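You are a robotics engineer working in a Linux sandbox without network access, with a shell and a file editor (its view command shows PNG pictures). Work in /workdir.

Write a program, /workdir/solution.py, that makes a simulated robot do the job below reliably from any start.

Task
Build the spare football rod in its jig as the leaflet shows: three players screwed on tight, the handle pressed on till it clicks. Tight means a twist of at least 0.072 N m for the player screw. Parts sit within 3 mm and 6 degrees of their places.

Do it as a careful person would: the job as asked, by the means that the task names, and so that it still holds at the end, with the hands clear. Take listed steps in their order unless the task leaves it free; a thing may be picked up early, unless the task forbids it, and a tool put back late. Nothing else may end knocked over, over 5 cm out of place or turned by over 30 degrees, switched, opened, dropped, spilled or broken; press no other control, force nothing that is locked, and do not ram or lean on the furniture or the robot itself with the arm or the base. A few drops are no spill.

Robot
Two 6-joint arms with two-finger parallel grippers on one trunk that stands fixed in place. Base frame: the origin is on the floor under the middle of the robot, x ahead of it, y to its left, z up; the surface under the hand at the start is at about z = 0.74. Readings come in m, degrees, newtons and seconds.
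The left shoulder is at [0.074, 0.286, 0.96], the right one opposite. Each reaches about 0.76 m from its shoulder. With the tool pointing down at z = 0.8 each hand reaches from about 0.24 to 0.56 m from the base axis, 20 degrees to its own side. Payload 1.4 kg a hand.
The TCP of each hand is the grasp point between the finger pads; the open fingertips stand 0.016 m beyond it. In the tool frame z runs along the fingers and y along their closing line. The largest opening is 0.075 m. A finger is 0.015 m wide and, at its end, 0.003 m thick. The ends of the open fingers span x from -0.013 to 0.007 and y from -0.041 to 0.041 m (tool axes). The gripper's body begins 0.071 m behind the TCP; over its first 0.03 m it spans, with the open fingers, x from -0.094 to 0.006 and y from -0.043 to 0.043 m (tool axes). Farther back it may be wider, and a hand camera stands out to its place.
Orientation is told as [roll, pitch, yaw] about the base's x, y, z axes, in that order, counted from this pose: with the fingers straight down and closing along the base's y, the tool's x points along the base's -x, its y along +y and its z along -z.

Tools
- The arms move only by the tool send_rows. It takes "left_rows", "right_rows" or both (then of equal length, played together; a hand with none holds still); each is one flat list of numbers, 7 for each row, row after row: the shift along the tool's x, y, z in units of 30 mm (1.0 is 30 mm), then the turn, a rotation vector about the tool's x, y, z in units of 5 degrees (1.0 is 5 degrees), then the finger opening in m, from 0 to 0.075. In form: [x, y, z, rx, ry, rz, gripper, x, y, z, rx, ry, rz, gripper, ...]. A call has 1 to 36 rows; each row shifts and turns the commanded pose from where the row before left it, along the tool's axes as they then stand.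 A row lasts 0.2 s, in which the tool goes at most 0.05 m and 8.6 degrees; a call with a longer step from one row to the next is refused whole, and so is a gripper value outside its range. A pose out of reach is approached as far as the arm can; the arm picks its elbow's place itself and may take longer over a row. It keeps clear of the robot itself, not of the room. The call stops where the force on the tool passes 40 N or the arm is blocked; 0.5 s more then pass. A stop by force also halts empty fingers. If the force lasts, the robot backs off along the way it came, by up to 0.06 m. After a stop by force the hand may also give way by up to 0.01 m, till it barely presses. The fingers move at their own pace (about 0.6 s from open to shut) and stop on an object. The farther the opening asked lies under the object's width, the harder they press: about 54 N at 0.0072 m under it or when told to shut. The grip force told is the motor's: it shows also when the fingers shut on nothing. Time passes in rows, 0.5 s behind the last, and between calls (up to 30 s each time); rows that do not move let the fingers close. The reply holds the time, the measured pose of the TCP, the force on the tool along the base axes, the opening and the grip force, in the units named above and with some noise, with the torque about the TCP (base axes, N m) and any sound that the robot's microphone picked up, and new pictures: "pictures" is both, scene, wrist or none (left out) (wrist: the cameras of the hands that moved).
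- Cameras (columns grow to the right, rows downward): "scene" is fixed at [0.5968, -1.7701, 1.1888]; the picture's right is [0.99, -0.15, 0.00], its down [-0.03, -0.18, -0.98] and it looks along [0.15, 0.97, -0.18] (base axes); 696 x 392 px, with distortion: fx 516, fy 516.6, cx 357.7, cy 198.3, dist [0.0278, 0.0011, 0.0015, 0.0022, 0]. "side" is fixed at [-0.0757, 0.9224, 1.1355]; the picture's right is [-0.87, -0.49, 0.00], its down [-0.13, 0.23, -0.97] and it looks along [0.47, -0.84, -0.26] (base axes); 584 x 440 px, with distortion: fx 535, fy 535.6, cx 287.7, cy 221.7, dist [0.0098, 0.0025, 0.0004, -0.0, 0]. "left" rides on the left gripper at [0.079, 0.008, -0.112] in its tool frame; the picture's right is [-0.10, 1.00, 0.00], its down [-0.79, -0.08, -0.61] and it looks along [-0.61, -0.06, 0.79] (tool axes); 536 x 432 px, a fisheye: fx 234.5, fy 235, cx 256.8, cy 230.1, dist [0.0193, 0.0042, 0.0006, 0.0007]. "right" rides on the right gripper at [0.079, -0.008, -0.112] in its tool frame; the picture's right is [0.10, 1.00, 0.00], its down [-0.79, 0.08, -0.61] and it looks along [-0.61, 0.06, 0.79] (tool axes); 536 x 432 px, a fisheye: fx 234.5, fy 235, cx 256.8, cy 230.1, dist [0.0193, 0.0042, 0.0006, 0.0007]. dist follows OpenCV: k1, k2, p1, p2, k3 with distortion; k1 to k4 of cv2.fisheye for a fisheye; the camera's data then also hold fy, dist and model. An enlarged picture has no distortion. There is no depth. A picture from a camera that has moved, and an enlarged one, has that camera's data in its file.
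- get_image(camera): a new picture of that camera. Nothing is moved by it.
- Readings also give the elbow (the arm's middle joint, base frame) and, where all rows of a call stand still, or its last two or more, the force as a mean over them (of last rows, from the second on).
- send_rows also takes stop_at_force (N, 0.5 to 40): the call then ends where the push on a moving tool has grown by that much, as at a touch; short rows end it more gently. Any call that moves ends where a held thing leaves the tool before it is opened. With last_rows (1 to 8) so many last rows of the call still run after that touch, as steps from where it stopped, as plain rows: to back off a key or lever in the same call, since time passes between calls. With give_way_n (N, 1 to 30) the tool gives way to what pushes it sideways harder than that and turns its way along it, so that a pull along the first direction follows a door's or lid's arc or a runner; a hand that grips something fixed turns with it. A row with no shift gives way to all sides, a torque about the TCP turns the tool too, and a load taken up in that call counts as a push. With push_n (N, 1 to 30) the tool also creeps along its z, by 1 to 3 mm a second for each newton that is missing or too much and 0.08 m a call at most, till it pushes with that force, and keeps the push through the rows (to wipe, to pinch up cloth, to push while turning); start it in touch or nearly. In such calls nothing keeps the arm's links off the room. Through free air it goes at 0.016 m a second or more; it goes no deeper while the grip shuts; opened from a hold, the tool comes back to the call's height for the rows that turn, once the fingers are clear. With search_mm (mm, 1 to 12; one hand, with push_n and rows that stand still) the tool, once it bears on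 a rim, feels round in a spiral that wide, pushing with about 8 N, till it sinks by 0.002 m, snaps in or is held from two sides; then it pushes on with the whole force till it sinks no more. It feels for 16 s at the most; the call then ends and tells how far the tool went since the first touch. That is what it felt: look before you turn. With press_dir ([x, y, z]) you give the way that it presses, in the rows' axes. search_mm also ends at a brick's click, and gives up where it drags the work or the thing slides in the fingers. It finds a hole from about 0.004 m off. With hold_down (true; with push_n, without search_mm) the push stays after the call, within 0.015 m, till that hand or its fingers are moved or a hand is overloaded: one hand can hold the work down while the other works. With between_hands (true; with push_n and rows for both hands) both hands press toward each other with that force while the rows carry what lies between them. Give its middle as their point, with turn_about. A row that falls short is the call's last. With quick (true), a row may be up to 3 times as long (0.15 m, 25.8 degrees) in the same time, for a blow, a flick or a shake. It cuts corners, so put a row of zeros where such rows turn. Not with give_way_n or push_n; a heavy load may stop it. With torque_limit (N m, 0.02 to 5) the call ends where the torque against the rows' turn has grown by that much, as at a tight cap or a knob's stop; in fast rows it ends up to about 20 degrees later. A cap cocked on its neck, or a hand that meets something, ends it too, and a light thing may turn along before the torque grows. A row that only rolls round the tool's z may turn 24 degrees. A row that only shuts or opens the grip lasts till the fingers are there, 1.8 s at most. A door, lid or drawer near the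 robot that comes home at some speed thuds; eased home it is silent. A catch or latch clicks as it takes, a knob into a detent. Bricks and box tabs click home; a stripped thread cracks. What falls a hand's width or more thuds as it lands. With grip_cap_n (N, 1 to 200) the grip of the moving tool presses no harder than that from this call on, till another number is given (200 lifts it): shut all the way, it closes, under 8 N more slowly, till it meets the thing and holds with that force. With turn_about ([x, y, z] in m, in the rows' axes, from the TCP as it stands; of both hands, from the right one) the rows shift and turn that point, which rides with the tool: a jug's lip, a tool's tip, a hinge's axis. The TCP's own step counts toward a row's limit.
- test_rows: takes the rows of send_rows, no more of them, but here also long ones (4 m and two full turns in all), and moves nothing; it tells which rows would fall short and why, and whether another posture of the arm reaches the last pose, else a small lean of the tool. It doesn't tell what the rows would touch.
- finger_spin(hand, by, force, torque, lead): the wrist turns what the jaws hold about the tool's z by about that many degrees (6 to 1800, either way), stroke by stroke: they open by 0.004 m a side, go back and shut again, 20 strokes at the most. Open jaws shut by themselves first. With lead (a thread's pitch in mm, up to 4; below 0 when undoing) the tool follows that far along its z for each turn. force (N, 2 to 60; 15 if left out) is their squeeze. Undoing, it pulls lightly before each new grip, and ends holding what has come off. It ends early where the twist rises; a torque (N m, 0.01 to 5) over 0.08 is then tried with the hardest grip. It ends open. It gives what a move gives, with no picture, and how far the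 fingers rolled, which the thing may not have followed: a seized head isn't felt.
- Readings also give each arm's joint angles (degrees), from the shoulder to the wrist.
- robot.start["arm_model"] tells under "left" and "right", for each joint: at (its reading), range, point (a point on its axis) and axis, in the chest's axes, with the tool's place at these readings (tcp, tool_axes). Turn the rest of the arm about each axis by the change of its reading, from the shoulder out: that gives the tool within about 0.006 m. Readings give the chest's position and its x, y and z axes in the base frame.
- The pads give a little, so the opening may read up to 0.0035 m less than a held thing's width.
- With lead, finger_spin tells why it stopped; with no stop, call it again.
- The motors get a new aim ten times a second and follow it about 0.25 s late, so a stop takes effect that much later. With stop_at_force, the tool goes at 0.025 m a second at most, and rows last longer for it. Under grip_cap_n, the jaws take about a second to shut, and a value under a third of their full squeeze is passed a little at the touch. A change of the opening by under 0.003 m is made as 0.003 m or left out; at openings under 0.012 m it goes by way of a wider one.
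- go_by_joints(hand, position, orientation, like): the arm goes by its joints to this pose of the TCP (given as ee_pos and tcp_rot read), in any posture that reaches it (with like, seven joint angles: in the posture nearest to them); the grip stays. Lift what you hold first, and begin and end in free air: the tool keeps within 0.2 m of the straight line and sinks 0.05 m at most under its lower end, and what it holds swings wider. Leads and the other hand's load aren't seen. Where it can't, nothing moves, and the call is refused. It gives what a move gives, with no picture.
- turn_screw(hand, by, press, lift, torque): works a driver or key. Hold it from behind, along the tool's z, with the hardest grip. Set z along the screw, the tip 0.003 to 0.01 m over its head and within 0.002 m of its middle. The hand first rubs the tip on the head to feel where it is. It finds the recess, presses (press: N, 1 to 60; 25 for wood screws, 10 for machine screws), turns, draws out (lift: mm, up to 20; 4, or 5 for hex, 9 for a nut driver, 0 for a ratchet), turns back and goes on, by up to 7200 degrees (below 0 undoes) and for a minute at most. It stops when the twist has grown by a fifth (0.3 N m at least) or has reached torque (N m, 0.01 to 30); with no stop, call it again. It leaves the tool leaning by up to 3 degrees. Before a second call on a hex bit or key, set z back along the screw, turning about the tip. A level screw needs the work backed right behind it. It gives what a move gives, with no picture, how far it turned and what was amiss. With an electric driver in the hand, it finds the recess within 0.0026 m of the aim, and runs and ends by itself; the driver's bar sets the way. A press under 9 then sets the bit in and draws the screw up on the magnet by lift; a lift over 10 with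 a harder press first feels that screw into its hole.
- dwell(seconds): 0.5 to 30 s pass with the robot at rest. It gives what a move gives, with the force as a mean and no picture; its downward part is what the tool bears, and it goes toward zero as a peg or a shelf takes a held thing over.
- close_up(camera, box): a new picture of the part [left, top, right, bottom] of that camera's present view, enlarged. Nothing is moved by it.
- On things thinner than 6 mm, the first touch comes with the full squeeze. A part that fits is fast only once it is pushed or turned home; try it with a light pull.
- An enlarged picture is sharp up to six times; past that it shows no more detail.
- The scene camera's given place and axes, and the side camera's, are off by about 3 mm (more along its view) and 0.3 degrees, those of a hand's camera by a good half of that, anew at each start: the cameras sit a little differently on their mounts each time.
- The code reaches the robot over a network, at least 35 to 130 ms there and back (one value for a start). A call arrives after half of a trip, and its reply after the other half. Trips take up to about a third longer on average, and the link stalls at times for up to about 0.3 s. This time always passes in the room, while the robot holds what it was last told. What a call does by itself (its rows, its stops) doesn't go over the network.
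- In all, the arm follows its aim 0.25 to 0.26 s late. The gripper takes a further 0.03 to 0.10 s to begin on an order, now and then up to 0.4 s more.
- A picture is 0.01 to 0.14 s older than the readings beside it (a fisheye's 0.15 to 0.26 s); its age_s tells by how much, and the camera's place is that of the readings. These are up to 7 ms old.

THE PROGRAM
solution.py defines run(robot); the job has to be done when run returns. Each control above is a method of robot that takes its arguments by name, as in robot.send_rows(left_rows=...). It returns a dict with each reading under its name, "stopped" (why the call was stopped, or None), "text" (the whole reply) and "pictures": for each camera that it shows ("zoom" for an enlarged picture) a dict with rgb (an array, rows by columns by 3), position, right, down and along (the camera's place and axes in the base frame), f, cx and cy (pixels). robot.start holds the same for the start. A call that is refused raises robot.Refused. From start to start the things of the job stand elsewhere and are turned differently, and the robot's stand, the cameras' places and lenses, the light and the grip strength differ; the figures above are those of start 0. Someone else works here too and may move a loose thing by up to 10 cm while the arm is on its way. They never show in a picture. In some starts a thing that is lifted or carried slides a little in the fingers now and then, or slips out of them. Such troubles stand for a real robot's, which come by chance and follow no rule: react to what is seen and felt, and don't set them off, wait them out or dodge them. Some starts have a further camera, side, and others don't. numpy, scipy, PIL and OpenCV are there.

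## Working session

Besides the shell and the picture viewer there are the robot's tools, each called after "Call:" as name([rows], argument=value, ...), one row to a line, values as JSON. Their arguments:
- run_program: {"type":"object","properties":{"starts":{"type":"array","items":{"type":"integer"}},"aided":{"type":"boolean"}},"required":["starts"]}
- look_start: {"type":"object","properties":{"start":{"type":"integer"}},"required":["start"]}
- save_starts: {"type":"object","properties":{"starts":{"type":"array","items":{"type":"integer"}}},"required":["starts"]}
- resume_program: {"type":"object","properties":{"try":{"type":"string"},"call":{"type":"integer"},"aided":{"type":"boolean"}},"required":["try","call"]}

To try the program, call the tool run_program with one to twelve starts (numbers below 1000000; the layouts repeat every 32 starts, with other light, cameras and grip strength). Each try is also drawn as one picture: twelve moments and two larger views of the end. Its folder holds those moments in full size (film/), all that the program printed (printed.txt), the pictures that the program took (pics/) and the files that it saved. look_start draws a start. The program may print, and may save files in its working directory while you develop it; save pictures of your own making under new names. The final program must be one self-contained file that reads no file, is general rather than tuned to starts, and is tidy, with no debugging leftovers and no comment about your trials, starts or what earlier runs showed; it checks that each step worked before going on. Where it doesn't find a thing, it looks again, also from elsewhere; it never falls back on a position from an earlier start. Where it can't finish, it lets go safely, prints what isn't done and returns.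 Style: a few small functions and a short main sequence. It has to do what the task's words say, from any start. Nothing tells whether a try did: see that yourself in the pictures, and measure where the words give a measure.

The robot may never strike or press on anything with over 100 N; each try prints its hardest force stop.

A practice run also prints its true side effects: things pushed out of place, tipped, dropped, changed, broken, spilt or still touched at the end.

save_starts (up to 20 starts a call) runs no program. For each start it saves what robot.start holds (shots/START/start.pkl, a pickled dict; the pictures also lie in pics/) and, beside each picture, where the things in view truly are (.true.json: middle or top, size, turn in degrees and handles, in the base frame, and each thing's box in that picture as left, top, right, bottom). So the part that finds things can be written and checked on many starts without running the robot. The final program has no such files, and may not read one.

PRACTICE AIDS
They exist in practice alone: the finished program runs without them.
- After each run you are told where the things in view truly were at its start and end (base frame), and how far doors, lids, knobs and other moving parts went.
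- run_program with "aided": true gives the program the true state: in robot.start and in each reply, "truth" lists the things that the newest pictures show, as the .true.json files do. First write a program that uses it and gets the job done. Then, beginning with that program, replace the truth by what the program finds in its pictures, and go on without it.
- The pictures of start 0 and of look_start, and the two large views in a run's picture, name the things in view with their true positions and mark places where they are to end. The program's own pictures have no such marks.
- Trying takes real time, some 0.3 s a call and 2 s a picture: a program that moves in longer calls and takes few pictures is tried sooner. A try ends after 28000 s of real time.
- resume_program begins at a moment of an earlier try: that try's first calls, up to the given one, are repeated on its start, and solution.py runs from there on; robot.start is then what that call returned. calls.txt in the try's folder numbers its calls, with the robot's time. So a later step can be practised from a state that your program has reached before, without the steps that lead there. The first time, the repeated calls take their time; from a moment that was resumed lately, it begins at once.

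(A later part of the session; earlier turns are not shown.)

Call:
run_program(starts=[22,23,24,25,26,27,28,29,30,31,80,78])

```text
start 22: the program ran to its end; ended at 2240 s after 1238 calls; force stops 0; side effects: none; picture: runs/047_start22/film.png
truly, at the start (base frame, m): drilled steel rod middle [0.635, 0.214, 0.762], turned 91.0 degrees; player back half middle [0.338, 0.568, 0.749], turned -25.0 degrees; player front half middle [0.34, 0.087, 0.747], turned -6.0 degrees; player back half middle [0.372, 0.384, 0.749], turned -165.0 degrees; player front half middle [0.368, -0.091, 0.747], turned -3.0 degrees; player back half middle [0.326, 0.239, 0.749], turned 5.0 degrees; player front half middle [0.375, -0.296, 0.747], turned -62.0 degrees; player screw middle [0.367, -0.227, 0.743], turned 55.0 degrees; player screw middle [0.321, -0.075, 0.743], turned -159.0 degrees; player screw middle [0.391, 0.124, 0.743], turned 153.0 degrees; rod handle middle [0.54, -0.141, 0.756], turned -62.0 degrees; electric cross screwdriver middle [0.55, -0.291, 0.899], turned 0.0 degrees; screw block middle [0.435, -0.14, 0.75], turned -90.0 degrees; way bar (green end pushed in: it drives in; red: o middle [0.55, -0.296, 0.848], slid to 0.005 (shut -0.005, open 0.005); tool block middle [0.55, -0.29, 0.775], turned 0.0 degrees; rod rest middle [0.635, 0.214, 0.751], turned -89.0 degrees
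truly, at the end (base frame, m): drilled steel rod middle [0.495, 0.159, 0.784], turned 40.0 degrees; player back half middle [0.475, 0.379, 0.779], turned -90.0 degrees; player front half middle [0.475, 0.38, 0.791], turned -90.0 degrees; player back half middle [0.475, 0.19, 0.779], turned -90.0 degrees; player front half middle [0.475, 0.0, 0.791], turned -90.0 degrees; player back half middle [0.475, 0.0, 0.779], turned -90.0 degrees; player front half middle [0.475, 0.189, 0.791], turned -91.0 degrees; player screw middle [0.495, 0.0, 0.786], turned -64.0 degrees; player screw middle [0.495, 0.38, 0.786], turned -54.0 degrees; player screw middle [0.495, 0.19, 0.786], turned -30.0 degrees; rod handle middle [0.495, -0.146, 0.784], turned 0.0 degrees; electric cross screwdriver middle [0.55, -0.291, 0.899], turned 0.0 degrees; cross screwdriver middle [0.538, 0.58, 0.755], turned 8.0 degrees; way bar (green end pushed in: it drives in; red: o middle [0.55, -0.296, 0.848], slid to 0.005 (shut -0.005, open 0.005); electric cross screwdriver shaft middle [0.55, -0.29, 0.795], turned to -0.0 degrees (shut 0.0, open 360.0)
truly, parts that move: way bar (green end pushed in: it drives in; red: o slides from -5 (shut) to 5 (open) mm: 5 at the start, 5 to 5 on the way, 5 at the end; electric cross screwdriver shaft turns from 0 (shut) to 360 (open) degrees: -0 at the start, -0 to -0 on the way, -0 at the end
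setting the right screw: it is not where it was
The rod is built.

start 23: the program ran to its end; ended at 2215 s after 1157 calls; force stops 0; side effects: none; picture: runs/047_start23/film.png
truly, at the start (base frame, m): drilled steel rod middle [0.637, 0.128, 0.762], turned 93.0 degrees; player back half middle [0.344, 0.403, 0.749], turned -12.0 degrees; player front half middle [0.366, -0.015, 0.747], turned 46.0 degrees; player back half middle [0.327, 0.27, 0.749], turned 104.0 degrees; player front half middle [0.323, -0.163, 0.747], turned -2.0 degrees; player back half middle [0.362, 0.122, 0.749], turned 31.0 degrees; player front half middle [0.294, -0.347, 0.747], turned -31.0 degrees; player screw middle [0.404, -0.486, 0.743], turned -119.0 degrees; player screw middle [0.413, -0.212, 0.743], turned -145.0 degrees; rod handle middle [0.533, -0.301, 0.756], turned -101.0 degrees; cross screwdriver middle [0.493, 0.376, 0.755], turned 4.0 degrees; screw block middle [0.435, -0.29, 0.75], turned -90.0 degrees; electric cross screwdriver middle [0.55, -0.441, 0.899], turned 0.0 degrees; way bar (green end pushed in: it drives in; red: o middle [0.55, -0.446, 0.848], slid to 0.005 (shut -0.005, open 0.005); electric cross screwdriver shaft middle [0.55, -0.44, 0.795], turned to -0.0 degrees (shut 0.0, open 360.0); tool block middle [0.55, -0.44, 0.775], turned 0.0 degrees
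truly, at the end (base frame, m): drilled steel rod middle [0.495, 0.01, 0.784], turned 54.0 degrees; player back half middle [0.475, 0.23, 0.779], turned -90.0 degrees; player front half middle [0.475, 0.23, 0.791], turned -90.0 degrees; player back half middle [0.475, 0.04, 0.779], turned -90.0 degrees; player front half middle [0.475, -0.15, 0.791], turned -90.0 degrees; player back half middle [0.475, -0.15, 0.779], turned -90.0 degrees; player front half middle [0.475, 0.04, 0.791], turned -90.0 degrees; player screw middle [0.494, -0.15, 0.786], turned -32.0 degrees; rod handle middle [0.494, -0.295, 0.784], turned 177.0 degrees; electric cross screwdriver middle [0.55, -0.441, 0.899], turned 0.0 degrees; cross screwdriver middle [0.493, 0.376, 0.755], turned 4.0 degrees; way bar (green end pushed in: it drives in; red: o middle [0.55, -0.446, 0.848], slid to 0.005 (shut -0.005, open 0.005); screw block middle [0.435, -0.29, 0.75], turned -90.0 degrees; electric cross screwdriver shaft middle [0.55, -0.44, 0.795], turned to -0.0 degrees (shut 0.0, open 360.0); tool block middle [0.55, -0.44, 0.775], turned 0.0 degrees
truly, parts that move: way bar (green end pushed in: it drives in; red: o slides from -5 (shut) to 5 (open) mm: 5 at the start, 5 to 5 on the way, 5 at the end; electric cross screwdriver shaft turns from 0 (shut) to 360 (open) degrees: -0 at the start, -0 to -0 on the way, -0 at the end
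setting the middle screw: it is not where it was
The rod is built.

start 24: the program ran to its end; ended at 2200 s after 1209 calls; force stops 1, the hardest at 40 N; side effects: none; picture: runs/047_start24/film.png
truly, at the start (base frame, m): drilled steel rod middle [0.603, 0.13, 0.762], turned 89.0 degrees; player back half middle [0.268, 0.445, 0.749], turned -3.0 degrees; player front half middle [0.276, -0.033, 0.747], turned 160.0 degrees; player back half middle [0.302, 0.256, 0.749], turned -136.0 degrees; player front half middle [0.281, -0.195, 0.747], turned 149.0 degrees; player back half middle [0.331, 0.11, 0.749], turned -1.0 degrees; player front half middle [0.316, -0.323, 0.747], turned 177.0 degrees; player screw middle [0.364, -0.408, 0.743], turned -153.0 degrees; player screw middle [0.382, -0.316, 0.743], turned -103.0 degrees; rod handle middle [0.474, -0.223, 0.756], turned -111.0 degrees; screw block middle [0.385, -0.24, 0.75], turned -90.0 degrees; electric cross screwdriver middle [0.5, -0.391, 0.899], turned 0.0 degrees; cross screwdriver middle [0.424, 0.492, 0.755], turned -8.0 degrees; way bar (green end pushed in: it drives in; red: o middle [0.5, -0.396, 0.848], slid to 0.005 (shut -0.005, open 0.005); electric cross screwdriver shaft middle [0.5, -0.39, 0.795], turned to -0.0 degrees (shut 0.0, open 360.0); tool block middle [0.5, -0.39, 0.775], turned 0.0 degrees
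truly, at the end (base frame, m): drilled steel rod middle [0.445, 0.06, 0.784], turned 48.0 degrees; player back half middle [0.425, 0.09, 0.779], turned -90.0 degrees; player front half middle [0.425, 0.28, 0.791], turned -90.0 degrees; player back half middle [0.425, 0.28, 0.779], turned -90.0 degrees; player front half middle [0.425, 0.09, 0.791], turned -90.0 degrees; player back half middle [0.425, -0.1, 0.779], turned -90.0 degrees; player front half middle [0.424, -0.101, 0.791], turned -91.0 degrees; player screw middle [0.445, -0.1, 0.786], turned 147.0 degrees; rod handle middle [0.444, -0.245, 0.784], turned 177.0 degrees; cross screwdriver middle [0.424, 0.492, 0.755], turned -8.0 degrees; electric cross screwdriver middle [0.5, -0.391, 0.899], turned 0.0 degrees; way bar (green end pushed in: it drives in; red: o middle [0.5, -0.396, 0.848], slid to 0.005 (shut -0.005, open 0.005); electric cross screwdriver shaft middle [0.5, -0.39, 0.795], turned to -0.0 degrees (shut 0.0, open 360.0); tool block middle [0.5, -0.39, 0.775], turned 0.0 degrees; screw block middle [0.385, -0.24, 0.75], turned -90.0 degrees
truly, parts that move: way bar (green end pushed in: it drives in; red: o slides from -5 (shut) to 5 (open) mm: 5 at the start, 5 to 5 on the way, 5 at the end; electric cross screwdriver shaft turns from 0 (shut) to 360 (open) degrees: -0 at the start, -0 to -0 on the way, -0 at the end
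the right back half: it is not where it was
setting the right screw: the arm was stopped: stopped in row 5 (right hand): the held thing left the tool; the commanded pose is now the measured one
setting the middle screw: the arm was stopped: stopped in row 36 (left hand): the held thing left the tool; the commanded pose is now the measured one
tightening the left screw: the arm was stopped: stopped in row 3 (left hand): the force on the tool passed its limit at 40 N (the readings are from after the stop); the commanded pose is now the measured one
The rod is built.

start 25: the program ran to its end; ended at 2523 s after 1440 calls; force stops 1, the hardest at 40 N; side effects: none; picture: runs/047_start25/film.png
truly, at the start (base frame, m): drilled steel rod middle [0.694, 0.151, 0.762], turned 87.0 degrees; player back half middle [0.348, 0.429, 0.749], turned -3.0 degrees; player front half middle [0.397, -0.007, 0.747], turned -17.0 degrees; player back half middle [0.396, 0.222, 0.749], turned 91.0 degrees; player front half middle [0.381, -0.161, 0.747], turned -160.0 degrees; player back half middle [0.394, 0.117, 0.749], turned 57.0 degrees; player front half middle [0.36, -0.395, 0.747], turned 20.0 degrees; player screw middle [0.395, -0.251, 0.743], turned -126.0 degrees; player screw middle [0.507, -0.38, 0.743], turned -165.0 degrees; rod handle middle [0.578, -0.267, 0.756], turned -63.0 degrees; screw block middle [0.485, -0.24, 0.75], turned -90.0 degrees; electric cross screwdriver middle [0.6, -0.391, 0.899], turned 0.0 degrees; way bar (green end pushed in: it drives in; red: o middle [0.6, -0.396, 0.848], slid to 0.005 (shut -0.005, open 0.005); cross screwdriver middle [0.526, 0.493, 0.755], turned 22.0 degrees; electric cross screwdriver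 shaft middle [0.6, -0.39, 0.795], turned to -0.0 degrees (shut 0.0, open 360.0); tool block middle [0.6, -0.39, 0.775], turned 0.0 degrees
truly, at the end (base frame, m): drilled steel rod middle [0.544, 0.06, 0.784], turned 17.0 degrees; player back half middle [0.525, 0.28, 0.779], turned -90.0 degrees; player front half middle [0.524, -0.1, 0.791], turned -90.0 degrees; player back half middle [0.525, -0.1, 0.779], turned -90.0 degrees; player front half middle [0.524, 0.28, 0.791], turned -91.0 degrees; player back half middle [0.525, 0.09, 0.779], turned -90.0 degrees; player front half middle [0.524, 0.09, 0.791], turned -90.0 degrees; player screw middle [0.545, 0.28, 0.786], turned -60.0 degrees; player screw middle [0.545, 0.09, 0.786], turned 55.0 degrees; player screw middle [0.544, -0.1, 0.786], turned 7.0 degrees; rod handle middle [0.544, -0.245, 0.784], turned 178.0 degrees; cross screwdriver middle [0.526, 0.493, 0.755], turned 22.0 degrees; electric cross screwdriver middle [0.6, -0.391, 0.899], turned 0.0 degrees; way bar (green end pushed in: it drives in; red: o middle [0.6, -0.396, 0.848], slid to 0.005 (shut -0.005, open 0.005); screw block middle [0.485, -0.24, 0.75], turned -90.0 degrees
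truly, parts that move: way bar (green end pushed in: it drives in; red: o slides from -5 (shut) to 5 (open) mm: 5 at the start, 5 to 5 on the way, 5 at the end; electric cross screwdriver shaft turns from 0 (shut) to 360 (open) degrees: -0 at the start, -0 to -0 on the way, -0 at the end
the right back half: the arm was stopped: stopped in row 4 (left hand): the held thing left the tool; the commanded pose is now the measured one
setting the middle screw: the fingers did not shut on it
setting the middle screw: it is not where it was
tightening the middle screw: the arm was stopped: stopped in row 14 (left hand): the force on the tool passed its limit at 40 N (the readings are from after the stop); the commanded pose is now the measured one
The rod is built.

start 26: the program ran to its end; ended at 2450 s after 1376 calls; force stops 1, the hardest at 88 N; side effects: none; picture: runs/047_start26/film.png
truly, at the start (base frame, m): drilled steel rod middle [0.698, 0.098, 0.762], turned 90.0 degrees; player back half middle [0.376, 0.277, 0.749], turned -11.0 degrees; player front half middle [0.412, -0.048, 0.747], turned -41.0 degrees; player back half middle [0.397, 0.13, 0.749], turned -82.0 degrees; player front half middle [0.379, -0.203, 0.747], turned -105.0 degrees; player back half middle [0.395, 0.062, 0.749], turned 97.0 degrees; player front half middle [0.416, -0.388, 0.747], turned -75.0 degrees; player screw middle [0.721, -0.234, 0.743], turned -33.0 degrees; player screw middle [0.378, -0.334, 0.743], turned -47.0 degrees; player screw middle [0.433, -0.156, 0.743], turned -147.0 degrees; rod handle middle [0.617, -0.319, 0.756], turned -91.0 degrees; screw block middle [0.485, -0.29, 0.75], turned -90.0 degrees; cross screwdriver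 middle [0.542, 0.417, 0.755], turned 25.0 degrees; electric cross screwdriver middle [0.6, -0.441, 0.899], turned 0.0 degrees; way bar (green end pushed in: it drives in; red: o middle [0.6, -0.446, 0.848], slid to 0.005 (shut -0.005, open 0.005); electric cross screwdriver shaft middle [0.6, -0.44, 0.795], turned to -0.0 degrees (shut 0.0, open 360.0)
truly, at the end (base frame, m): drilled steel rod middle [0.545, 0.01, 0.784], turned 1.0 degrees; player back half middle [0.525, 0.04, 0.779], turned -90.0 degrees; player front half middle [0.525, 0.23, 0.791], turned -90.0 degrees; player back half middle [0.525, 0.23, 0.779], turned -90.0 degrees; player front half middle [0.525, -0.15, 0.791], turned -90.0 degrees; player back half middle [0.525, -0.15, 0.779], turned -90.0 degrees; player front half middle [0.525, 0.04, 0.791], turned -89.0 degrees; player screw middle [0.545, 0.04, 0.786], turned -108.0 degrees; player screw middle [0.545, 0.23, 0.786], turned -54.0 degrees; player screw middle [0.545, -0.15, 0.786], turned -13.0 degrees; rod handle middle [0.546, -0.295, 0.784], turned 0.0 degrees; screw block middle [0.485, -0.29, 0.75], turned -90.0 degrees; electric cross screwdriver middle [0.6, -0.441, 0.899], turned 0.0 degrees; cross screwdriver middle [0.542, 0.417, 0.755], turned 25.0 degrees; way bar (green end pushed in: it drives in; red: o middle [0.6, -0.446, 0.848], slid to 0.005 (shut -0.005, open 0.005); electric cross screwdriver shaft middle [0.6, -0.44, 0.795], turned to -0.0 degrees (shut 0.0, open 360.0)
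truly, parts that move: way bar (green end pushed in: it drives in; red: o slides from -5 (shut) to 5 (open) mm: 5 at the start, 5 to 5 on the way, 5 at the end; electric cross screwdriver shaft turns from 0 (shut) to 360 (open) degrees: -0 at the start, -0 to -0 on the way, -0 at the end
tightening the right screw: the arm was stopped: stopped in row 18 (right hand): the force on the tool passed its limit at 88 N (the readings are from after the stop); the commanded pose is now the measured one
The rod is built.

start 27: the program ran to its end; ended at 2377 s after 1269 calls; force stops 0; side effects: none; picture: runs/047_start27/film.png
truly, at the start (base frame, m): drilled steel rod middle [0.652, 0.044, 0.762], turned 89.0 degrees; player back half middle [0.429, 0.508, 0.749], turned 9.0 degrees; player front half middle [0.352, -0.051, 0.747], turned 53.0 degrees; player back half middle [0.363, 0.196, 0.749], turned 2.0 degrees; player front half middle [0.333, -0.207, 0.747], turned 127.0 degrees; player back half middle [0.346, 0.041, 0.749], turned -81.0 degrees; player front half middle [0.347, -0.378, 0.747], turned 137.0 degrees; player screw middle [0.455, -0.368, 0.743], turned -89.0 degrees; rod handle middle [0.54, -0.308, 0.756], turned -105.0 degrees; screw block middle [0.435, -0.29, 0.75], turned -90.0 degrees; electric cross screwdriver middle [0.55, -0.441, 0.899], turned 0.0 degrees; way bar (green end pushed in: it drives in; red: o middle [0.55, -0.445, 0.848], slid to 0.005 (shut -0.005, open 0.005); tool block middle [0.55, -0.44, 0.775], turned 0.0 degrees; rod rest middle [0.652, 0.044, 0.751], turned -91.0 degrees
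truly, at the end (base frame, m): drilled steel rod middle [0.495, 0.011, 0.784], turned 1.0 degrees; player back half middle [0.475, 0.04, 0.779], turned -90.0 degrees; player front half middle [0.474, 0.23, 0.791], turned -90.0 degrees; player back half middle [0.476, -0.15, 0.779], turned -90.0 degrees; player front half middle [0.475, 0.041, 0.791], turned -89.0 degrees; player back half middle [0.474, 0.23, 0.779], turned -90.0 degrees; player front half middle [0.475, -0.15, 0.791], turned -90.0 degrees; player screw middle [0.496, -0.15, 0.786], turned -52.0 degrees; player screw middle [0.494, 0.23, 0.786], turned -25.0 degrees; rod handle middle [0.496, -0.294, 0.784], turned 0.0 degrees; electric cross screwdriver middle [0.55, -0.441, 0.899], turned 0.0 degrees; screw block middle [0.435, -0.29, 0.75], turned -90.0 degrees; way bar (green end pushed in: it drives in; red: o middle [0.55, -0.445, 0.848], slid to 0.005 (shut -0.005, open 0.005); electric cross screwdriver shaft middle [0.55, -0.44, 0.795], turned to -0.0 degrees (shut 0.0, open 360.0); cross screwdriver middle [0.533, 0.407, 0.755], turned 4.0 degrees; tool block middle [0.55, -0.44, 0.775], turned 0.0 degrees
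truly, parts that move: way bar (green end pushed in: it drives in; red: o slides from -5 (shut) to 5 (open) mm: 5 at the start, 5 to 5 on the way, 5 at the end; electric cross screwdriver shaft turns from 0 (shut) to 360 (open) degrees: -0 at the start, -0 to -0 on the way, -0 at the end
setting the right screw: the fingers did not shut on it
setting the right screw: it has swung in the fingers
The rod is built.

start 28: the program ran to its end; ended at 2381 s after 1349 calls; force stops 0; side effects: none; picture: runs/047_start28/film.png
truly, at the start (base frame, m): drilled steel rod middle [0.684, 0.113, 0.762], turned 93.0 degrees; player back half middle [0.377, 0.47, 0.749], turned 174.0 degrees; player front half middle [0.425, 0.019, 0.747], turned 18.0 degrees; player back half middle [0.399, 0.297, 0.749], turned 25.0 degrees; player front half middle [0.369, -0.134, 0.747], turned 7.0 degrees; player back half middle [0.386, 0.138, 0.749], turned 102.0 degrees; player front half middle [0.421, -0.352, 0.747], turned -72.0 degrees; player screw middle [0.335, -0.342, 0.743], turned 144.0 degrees; player screw middle [0.36, -0.022, 0.743], turned 140.0 degrees; rod handle middle [0.6, -0.17, 0.756], turned -64.0 degrees; screw block middle [0.485, -0.19, 0.75], turned -90.0 degrees; cross screwdriver middle [0.549, 0.489, 0.755], turned -11.0 degrees; electric cross screwdriver middle [0.6, -0.341, 0.899], turned 0.0 degrees; way bar (green end pushed in: it drives in; red: o middle [0.6, -0.345, 0.848], slid to 0.005 (shut -0.005, open 0.005); electric cross screwdriver shaft middle [0.6, -0.34, 0.795], turned to -0.0 degrees (shut 0.0, open 360.0); tool block middle [0.6, -0.34, 0.775], turned 0.0 degrees
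truly, at the end (base frame, m): drilled steel rod middle [0.544, 0.111, 0.784], turned 57.0 degrees; player back half middle [0.525, 0.14, 0.779], turned -90.0 degrees; player front half middle [0.525, 0.33, 0.791], turned -90.0 degrees; player back half middle [0.525, 0.33, 0.779], turned -90.0 degrees; player front half middle [0.524, -0.05, 0.791], turned -90.0 degrees; player back half middle [0.525, -0.05, 0.779], turned -90.0 degrees; player front half middle [0.525, 0.14, 0.791], turned -90.0 degrees; player screw middle [0.545, -0.05, 0.786], turned 0.0 degrees; player screw middle [0.545, 0.33, 0.786], turned -26.0 degrees; rod handle middle [0.544, -0.194, 0.784], turned 179.0 degrees; cross screwdriver middle [0.549, 0.489, 0.755], turned -11.0 degrees; electric cross screwdriver middle [0.6, -0.341, 0.899], turned 0.0 degrees; way bar (green end pushed in: it drives in; red: o middle [0.6, -0.345, 0.848], slid to 0.005 (shut -0.005, open 0.005)
truly, parts that move: way bar (green end pushed in: it drives in; red: o slides from -5 (shut) to 5 (open) mm: 5 at the start, 5 to 5 on the way, 5 at the end; electric cross screwdriver shaft turns from 0 (shut) to 360 (open) degrees: -0 at the start, -0 to -0 on the way, -0 at the end
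The rod is built.

start 29: the program ran to its end; ended at 2389 s after 1282 calls; force stops 0; side effects: none; picture: runs/047_start29/film.png
truly, at the start (base frame, m): drilled steel rod middle [0.628, 0.138, 0.762], turned 87.0 degrees; player back half middle [0.443, 0.475, 0.749], turned 97.0 degrees; player front half middle [0.331, -0.131, 0.747], turned 150.0 degrees; player back half middle [0.35, 0.21, 0.749], turned 8.0 degrees; player front half middle [0.342, -0.264, 0.747], turned 54.0 degrees; player back half middle [0.382, 0.064, 0.749], turned -9.0 degrees; player front half middle [0.329, -0.433, 0.747], turned 48.0 degrees; player screw middle [0.463, -0.402, 0.743], turned -114.0 degrees; player screw middle [0.439, -0.404, 0.743], turned -106.0 degrees; rod handle middle [0.521, -0.324, 0.756], turned -88.0 degrees; cross screwdriver middle [0.481, 0.376, 0.755], turned -6.0 degrees; screw block middle [0.435, -0.29, 0.75], turned -90.0 degrees; electric cross screwdriver middle [0.55, -0.441, 0.899], turned 0.0 degrees; way bar (green end pushed in: it drives in; red: o middle [0.55, -0.445, 0.848], slid to 0.005 (shut -0.005, open 0.005); electric cross screwdriver shaft middle [0.55, -0.44, 0.795], turned to -0.0 degrees (shut 0.0, open 360.0); tool block middle [0.55, -0.44, 0.775], turned 0.0 degrees
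truly, at the end (base frame, m): drilled steel rod middle [0.495, 0.011, 0.784], turned 49.0 degrees; player back half middle [0.475, 0.04, 0.779], turned -89.0 degrees; player front half middle [0.475, 0.23, 0.791], turned -90.0 degrees; player back half middle [0.475, 0.23, 0.779], turned -90.0 degrees; player front half middle [0.475, -0.15, 0.791], turned -90.0 degrees; player back half middle [0.475, -0.15, 0.779], turned -90.0 degrees; player front half middle [0.475, 0.04, 0.791], turned -90.0 degrees; player screw middle [0.495, 0.041, 0.786], turned -16.0 degrees; player screw middle [0.495, -0.15, 0.786], turned -12.0 degrees; rod handle middle [0.496, -0.294, 0.784], turned 174.0 degrees; electric cross screwdriver middle [0.55, -0.441, 0.899], turned 0.0 degrees; cross screwdriver middle [0.481, 0.376, 0.755], turned -6.0 degrees; way bar (green end pushed in: it drives in; red: o middle [0.55, -0.445, 0.848], slid to 0.005 (shut -0.005, open 0.005); screw block middle [0.435, -0.29, 0.75], turned -90.0 degrees; electric cross screwdriver shaft middle [0.55, -0.44, 0.795], turned to -0.0 degrees (shut 0.0, open 360.0); tool block middle [0.55, -0.44, 0.775], turned 0.0 degrees
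truly, parts that move: way bar (green end pushed in: it drives in; red: o slides from -5 (shut) to 5 (open) mm: 5 at the start, 5 to 5 on the way, 5 at the end; electric cross screwdriver shaft turns from 0 (shut) to 360 (open) degrees: -0 at the start, -0 to -0 on the way, -0 at the end
The rod is built.

start 30: the program ran to its end; ended at 2215 s after 1266 calls; force stops 1, the hardest at 46 N; side effects: none; picture: runs/047_start30/film.png
truly, at the start (base frame, m): drilled steel rod middle [0.634, 0.27, 0.762], turned 91.0 degrees; player back half middle [0.333, 0.516, 0.749], turned 8.0 degrees; player front half middle [0.334, 0.103, 0.747], turned -10.0 degrees; player back half middle [0.348, 0.378, 0.749], turned 138.0 degrees; player front half middle [0.357, -0.042, 0.747], turned -18.0 degrees; player back half middle [0.346, 0.242, 0.749], turned 33.0 degrees; player front half middle [0.344, -0.244, 0.747], turned -110.0 degrees; player screw middle [0.278, 0.107, 0.743], turned 169.0 degrees; player screw middle [0.357, -0.145, 0.743], turned -141.0 degrees; rod handle middle [0.55, -0.122, 0.756], turned -53.0 degrees; screw block middle [0.435, -0.14, 0.75], turned -90.0 degrees; electric cross screwdriver middle [0.55, -0.291, 0.899], turned 0.0 degrees; tool block middle [0.55, -0.29, 0.775], turned 0.0 degrees; rod rest middle [0.634, 0.27, 0.751], turned -89.0 degrees
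truly, at the end (base frame, m): drilled steel rod middle [0.494, 0.16, 0.784], turned 36.0 degrees; player back half middle [0.475, 0.38, 0.779], turned -90.0 degrees; player front half middle [0.475, 0.38, 0.791], turned -90.0 degrees; player back half middle [0.475, 0.19, 0.779], turned -90.0 degrees; player front half middle [0.475, 0.0, 0.791], turned -90.0 degrees; player back half middle [0.475, 0.0, 0.779], turned -90.0 degrees; player front half middle [0.474, 0.19, 0.791], turned -89.0 degrees; player screw middle [0.495, 0.38, 0.786], turned -75.0 degrees; player screw middle [0.495, 0.0, 0.786], turned 8.0 degrees; rod handle middle [0.494, -0.145, 0.784], turned 1.0 degrees; cross screwdriver middle [0.484, 0.589, 0.755], turned -12.0 degrees; electric cross screwdriver middle [0.55, -0.291, 0.899], turned 0.0 degrees; way bar (green end pushed in: it drives in; red: o middle [0.55, -0.296, 0.848], slid to 0.005 (shut -0.005, open 0.005)
truly, parts that move: way bar (green end pushed in: it drives in; red: o slides from -5 (shut) to 5 (open) mm: 5 at the start, 5 to 5 on the way, 5 at the end; electric cross screwdriver shaft turns from 0 (shut) to 360 (open) degrees: -0 at the start, -0 to -0 on the way, -0 at the end
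tightening the left screw: the arm was stopped: stopped in row 29 (left hand): the force on the tool passed its limit at 46 N (the readings are from after the stop); the commanded pose is now the measured one
The rod is built.

start 31: the program ran to its end; ended at 2597 s after 1509 calls; force stops 0; side effects: none; picture: runs/047_start31/film.png
truly, at the start (base frame, m): drilled steel rod middle [0.595, 0.194, 0.762], turned 89.0 degrees; player back half middle [0.328, 0.491, 0.749], turned -93.0 degrees; player front half middle [0.337, 0.069, 0.747], turned -8.0 degrees; player back half middle [0.343, 0.358, 0.749], turned 81.0 degrees; player front half middle [0.349, -0.079, 0.747], turned 13.0 degrees; player back half middle [0.345, 0.206, 0.749], turned -36.0 degrees; player front half middle [0.388, -0.334, 0.747], turned 97.0 degrees; player screw middle [0.3, -0.024, 0.743], turned 157.0 degrees; rod handle middle [0.498, -0.145, 0.756], turned -85.0 degrees; screw block middle [0.435, -0.14, 0.75], turned -90.0 degrees; electric cross screwdriver middle [0.55, -0.291, 0.899], turned 0.0 degrees; way bar (green end pushed in: it drives in; red: o middle [0.55, -0.295, 0.848], slid to 0.005 (shut -0.005, open 0.005); cross screwdriver middle [0.482, 0.582, 0.755], turned -18.0 degrees; electric cross screwdriver shaft middle [0.55, -0.29, 0.795], turned to -0.0 degrees (shut 0.0, open 360.0); tool block middle [0.55, -0.29, 0.775], turned 0.0 degrees
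truly, at the end (base frame, m): drilled steel rod middle [0.494, 0.16, 0.784], turned 180.0 degrees; player back half middle [0.475, 0.38, 0.779], turned -90.0 degrees; player front half middle [0.474, 0.379, 0.791], turned -90.0 degrees; player back half middle [0.475, 0.19, 0.779], turned -90.0 degrees; player front half middle [0.475, 0.001, 0.791], turned -90.0 degrees; player back half middle [0.475, 0.0, 0.779], turned -90.0 degrees; player front half middle [0.474, 0.189, 0.791], turned -90.0 degrees; player screw middle [0.495, 0.38, 0.786], turned -21.0 degrees; rod handle middle [0.494, -0.145, 0.784], turned 0.0 degrees; cross screwdriver middle [0.482, 0.582, 0.755], turned -18.0 degrees; electric cross screwdriver middle [0.55, -0.291, 0.899], turned 0.0 degrees; way bar (green end pushed in: it drives in; red: o middle [0.55, -0.295, 0.848], slid to 0.005 (shut -0.005, open 0.005); electric cross screwdriver shaft middle [0.55, -0.29, 0.795], turned to -0.0 degrees (shut 0.0, open 360.0); tool block middle [0.55, -0.29, 0.775], turned 0.0 degrees
truly, parts that move: way bar (green end pushed in: it drives in; red: o slides from -5 (shut) to 5 (open) mm: 5 at the start, 5 to 5 on the way, 5 at the end; electric cross screwdriver shaft turns from 0 (shut) to 360 (open) degrees: -0 at the start, -0 to -0 on the way, -0 at the end; blue keeper rod collar slides from -110 (shut) to 110 (open) mm: 0 at the start, 0 to 0 on the way, 0 at the end
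the middle front half: it does not lie in its nest
The rod is built.

start 80: the program ran to its end; ended at 2506 s after 1445 calls; force stops 0; side effects: none; picture: runs/047_start80/film.png
truly, at the start (base frame, m): drilled steel rod middle [0.627, 0.195, 0.762], turned 93.0 degrees; player back half middle [0.383, 0.661, 0.749], turned 77.0 degrees; player front half middle [0.382, 0.17, 0.747], turned 178.0 degrees; player back half middle [0.295, 0.207, 0.749], turned -9.0 degrees; player front half middle [0.334, -0.156, 0.747], turned 100.0 degrees; player back half middle [0.386, 0.314, 0.749], turned 174.0 degrees; player front half middle [0.394, -0.308, 0.747], turned -74.0 degrees; player screw middle [0.321, -0.214, 0.743], turned -174.0 degrees; player screw middle [0.396, -0.235, 0.743], turned 137.0 degrees; rod handle middle [0.51, -0.105, 0.756], turned -80.0 degrees; screw block middle [0.435, -0.14, 0.75], turned -90.0 degrees; electric cross screwdriver middle [0.55, -0.291, 0.899], turned 0.0 degrees; way bar (green end pushed in: it drives in; red: o middle [0.55, -0.295, 0.848], slid to 0.005 (shut -0.005, open 0.005); electric cross screwdriver shaft middle [0.55, -0.29, 0.795], turned to -0.0 degrees (shut 0.0, open 360.0); tool block middle [0.55, -0.29, 0.775], turned 0.0 degrees; cross screwdriver middle [0.558, 0.579, 0.755], turned -24.0 degrees
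truly, at the end (base frame, m): drilled steel rod middle [0.495, 0.16, 0.784], turned 59.0 degrees; player back half middle [0.475, 0.19, 0.779], turned -90.0 degrees; player front half middle [0.475, 0.19, 0.791], turned -90.0 degrees; player back half middle [0.474, 0.38, 0.779], turned -90.0 degrees; player front half middle [0.474, 0.38, 0.791], turned -90.0 degrees; player back half middle [0.475, 0.0, 0.779], turned -90.0 degrees; player front half middle [0.476, -0.001, 0.791], turned -90.0 degrees; player screw middle [0.494, 0.38, 0.786], turned 99.0 degrees; player screw middle [0.495, 0.0, 0.786], turned -102.0 degrees; rod handle middle [0.496, -0.145, 0.784], turned 0.0 degrees; electric cross screwdriver middle [0.55, -0.291, 0.899], turned 0.0 degrees; way bar (green end pushed in: it drives in; red: o middle [0.55, -0.295, 0.848], slid to 0.005 (shut -0.005, open 0.005); cross screwdriver middle [0.558, 0.579, 0.755], turned -24.0 degrees
truly, parts that move: way bar (green end pushed in: it drives in; red: o slides from -5 (shut) to 5 (open) mm: 5 at the start, 5 to 5 on the way, 5 at the end; electric cross screwdriver shaft turns from 0 (shut) to 360 (open) degrees: -0 at the start, -0 to -0 on the way, -0 at the end
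the left front half: the arm was stopped: stopped in row 4 (left hand): the held thing left the tool; the commanded pose is now the measured one
The rod is built.

start 78: the program ran to its end; ended at 2170 s after 1158 calls; force stops 1, the hardest at 40 N; side effects: none; picture: runs/047_start78/film.png
truly, at the start (base frame, m): drilled steel rod middle [0.623, 0.076, 0.762], turned 87.0 degrees; player back half middle [0.311, 0.346, 0.749], turned 3.0 degrees; player front half middle [0.325, -0.088, 0.747], turned 5.0 degrees; player back half middle [0.33, 0.203, 0.749], turned -2.0 degrees; player front half middle [0.36, -0.274, 0.747], turned 13.0 degrees; player back half middle [0.327, 0.059, 0.749], turned 165.0 degrees; player front half middle [0.39, -0.515, 0.747], turned 145.0 degrees; player screw middle [0.393, -0.101, 0.743], turned 179.0 degrees; player screw middle [0.427, -0.381, 0.743], turned 129.0 degrees; rod handle middle [0.551, -0.321, 0.756], turned -106.0 degrees; screw block middle [0.435, -0.29, 0.75], turned -90.0 degrees; electric cross screwdriver middle [0.55, -0.441, 0.899], turned 0.0 degrees; way bar (green end pushed in: it drives in; red: o middle [0.55, -0.446, 0.848], slid to 0.005 (shut -0.005, open 0.005); tool block middle [0.55, -0.44, 0.775], turned 0.0 degrees; rod rest middle [0.623, 0.076, 0.751], turned -93.0 degrees
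truly, at the end (base frame, m): drilled steel rod middle [0.495, 0.01, 0.784], turned 1.0 degrees; player back half middle [0.475, 0.04, 0.779], turned -90.0 degrees; player front half middle [0.474, 0.23, 0.791], turned -90.0 degrees; player back half middle [0.475, 0.23, 0.779], turned -90.0 degrees; player front half middle [0.475, -0.151, 0.791], turned -90.0 degrees; player back half middle [0.475, -0.15, 0.779], turned -90.0 degrees; player front half middle [0.475, 0.041, 0.791], turned -89.0 degrees; player screw middle [0.495, 0.04, 0.786], turned -87.0 degrees; player screw middle [0.495, -0.15, 0.786], turned -57.0 degrees; player screw middle [0.495, 0.23, 0.786], turned 30.0 degrees; rod handle middle [0.496, -0.295, 0.784], turned 0.0 degrees; cross screwdriver middle [0.444, 0.435, 0.755], turned -28.0 degrees; electric cross screwdriver middle [0.55, -0.441, 0.899], turned 0.0 degrees; way bar (green end pushed in: it drives in; red: o middle [0.55, -0.446, 0.848], slid to 0.005 (shut -0.005, open 0.005); screw block middle [0.435, -0.29, 0.75], turned -90.0 degrees; electric cross screwdriver shaft middle [0.55, -0.44, 0.795], turned to -0.0 degrees (shut 0.0, open 360.0)
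truly, parts that move: way bar (green end pushed in: it drives in; red: o slides from -5 (shut) to 5 (open) mm: 5 at the start, 5 to 5 on the way, 5 at the end; electric cross screwdriver shaft turns from 0 (shut) to 360 (open) degrees: -0 at the start, -0 to -0 on the way, -0 at the end
tightening the middle screw: the arm was stopped: stopped in row 21 (left hand): the force on the tool passed its limit at 40 N (the readings are from after the stop); the commanded pose is now the measured one
The rod is built.
```

```bash
cd /workdir
for s in 24 25 26 30 78; do echo == $s; grep -E "STROKE|STOPPED.*force on" runs/047_start$s/notes.txt | grep -B2 -A1 "STOPPED" | sed -E 's/ 0\.00[0-9]{8,}//; s/ -?[0-9.]+e-[0-9]+//' | cut -c1-110; done; cat dev/mv_show.py
```

```text
== 24
[714] STROKE left 10 65.0 -85.0 gap 0.53 0.0077 39.4 0.165 False 1350 
[720] STROKE left 10 65.0 -85.0 gap 0.41 0.0078 40.6 0.165 False 1500 
[727] STOPPED stopped in row 3 (left hand): the force on the tool passed its limit at 40 N (the readings are f
[738] STROKE left 10 65.0 -85.0 gap 1.33 0.0078 38.4 0.165 False 1650 
== 25
[1308] STROKE left 25 30.0 -75.0 gap 0.99 0.0078 42.8 0.165 False 1676 
[1316] STROKE left 25 30.0 -75.0 gap 0.82 0.0077 42.3 0.165 False 1781 
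[1324] STOPPED stopped in row 14 (left hand): the force on the tool passed its limit at 40 N (the readings are
[1337] STROKE left 25 30.0 -75.0 gap 0.60 0.0077 40.5 0.165 False 1886 
== 26
[739] STROKE left 10 65.0 40.0 gap 0.20 0.0076 49.5 0.15239538898935195 True 2059 
[748] STROKE left 10 65.0 40.0 gap 0.18 0.0076 50.2 0.14909137769221767 True 2067 
[764] STOPPED stopped in row 18 (right hand): the force on the tool passed its limit at 88 N (the readings are
[779] STROKE right 15 95.0 -55.0 gap 3.80 0.0079 36.3 0.165 False 150 
== 30
[627] STROKE left 10 80.0 -70.0 gap 2.20 0.0078 39.8 0.165 False 901 
[635] STROKE left 10 80.0 -70.0 gap 2.01 0.008 20.6 0.165 False 1051 
[643] STOPPED stopped in row 29 (left hand): the force on the tool passed its limit at 46 N (the readings are 
[656] STROKE left 10 80.0 -70.0 gap 1.82 0.0078 39.8 0.165 False 1201 
== 78
[905] STROKE left 20 35.0 -95.0 gap 2.87 0.0078 41.0 0.165 False 780 
[913] STROKE left 20 35.0 -95.0 gap 2.51 0.0079 41.5 0.165 False 910 
[919] STOPPED stopped in row 21 (left hand): the force on the tool passed its limit at 40 N (the readings are 
[934] STROKE left 20 35.0 -95.0 gap 2.41 0.0078 41.3 0.165 False 1040 
import pickle,sys,numpy as np
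np.set_printoptions(precision=1,suppress=True,linewidth=200)
M=pickle.load(open(f'/workdir/runs/{sys.argv[1]}/moves.pkl','rb'))
for m in M:
    if int(sys.argv[2])<=m['n']<=int(sys.argv[3]):
        print(m['n'],m['hand'][0],len(m['aims']),'q',m['q'],'aim',m['aims'][-1],'tool',m['tool'][:3,3]*1000,'F',m['force'],'w %.1f'%(m['width']*1000))
```

```bash
cd /workdir; ls; wc -l src/*
```

```text
build.sh
dev
mkstate.py
mont.py
n.sh
pics
runs
shots
show.py
solution.py
src
start0
   163 src/a_geometry.py
   205 src/b_vision.py
   176 src/c_shapes.py
   248 src/d_arm.py
   133 src/e_bench.py
   297 src/f_find.py
   371 src/g_carry.py
   442 src/h_build.py
    54 src/i_main.py
  2089 total
```

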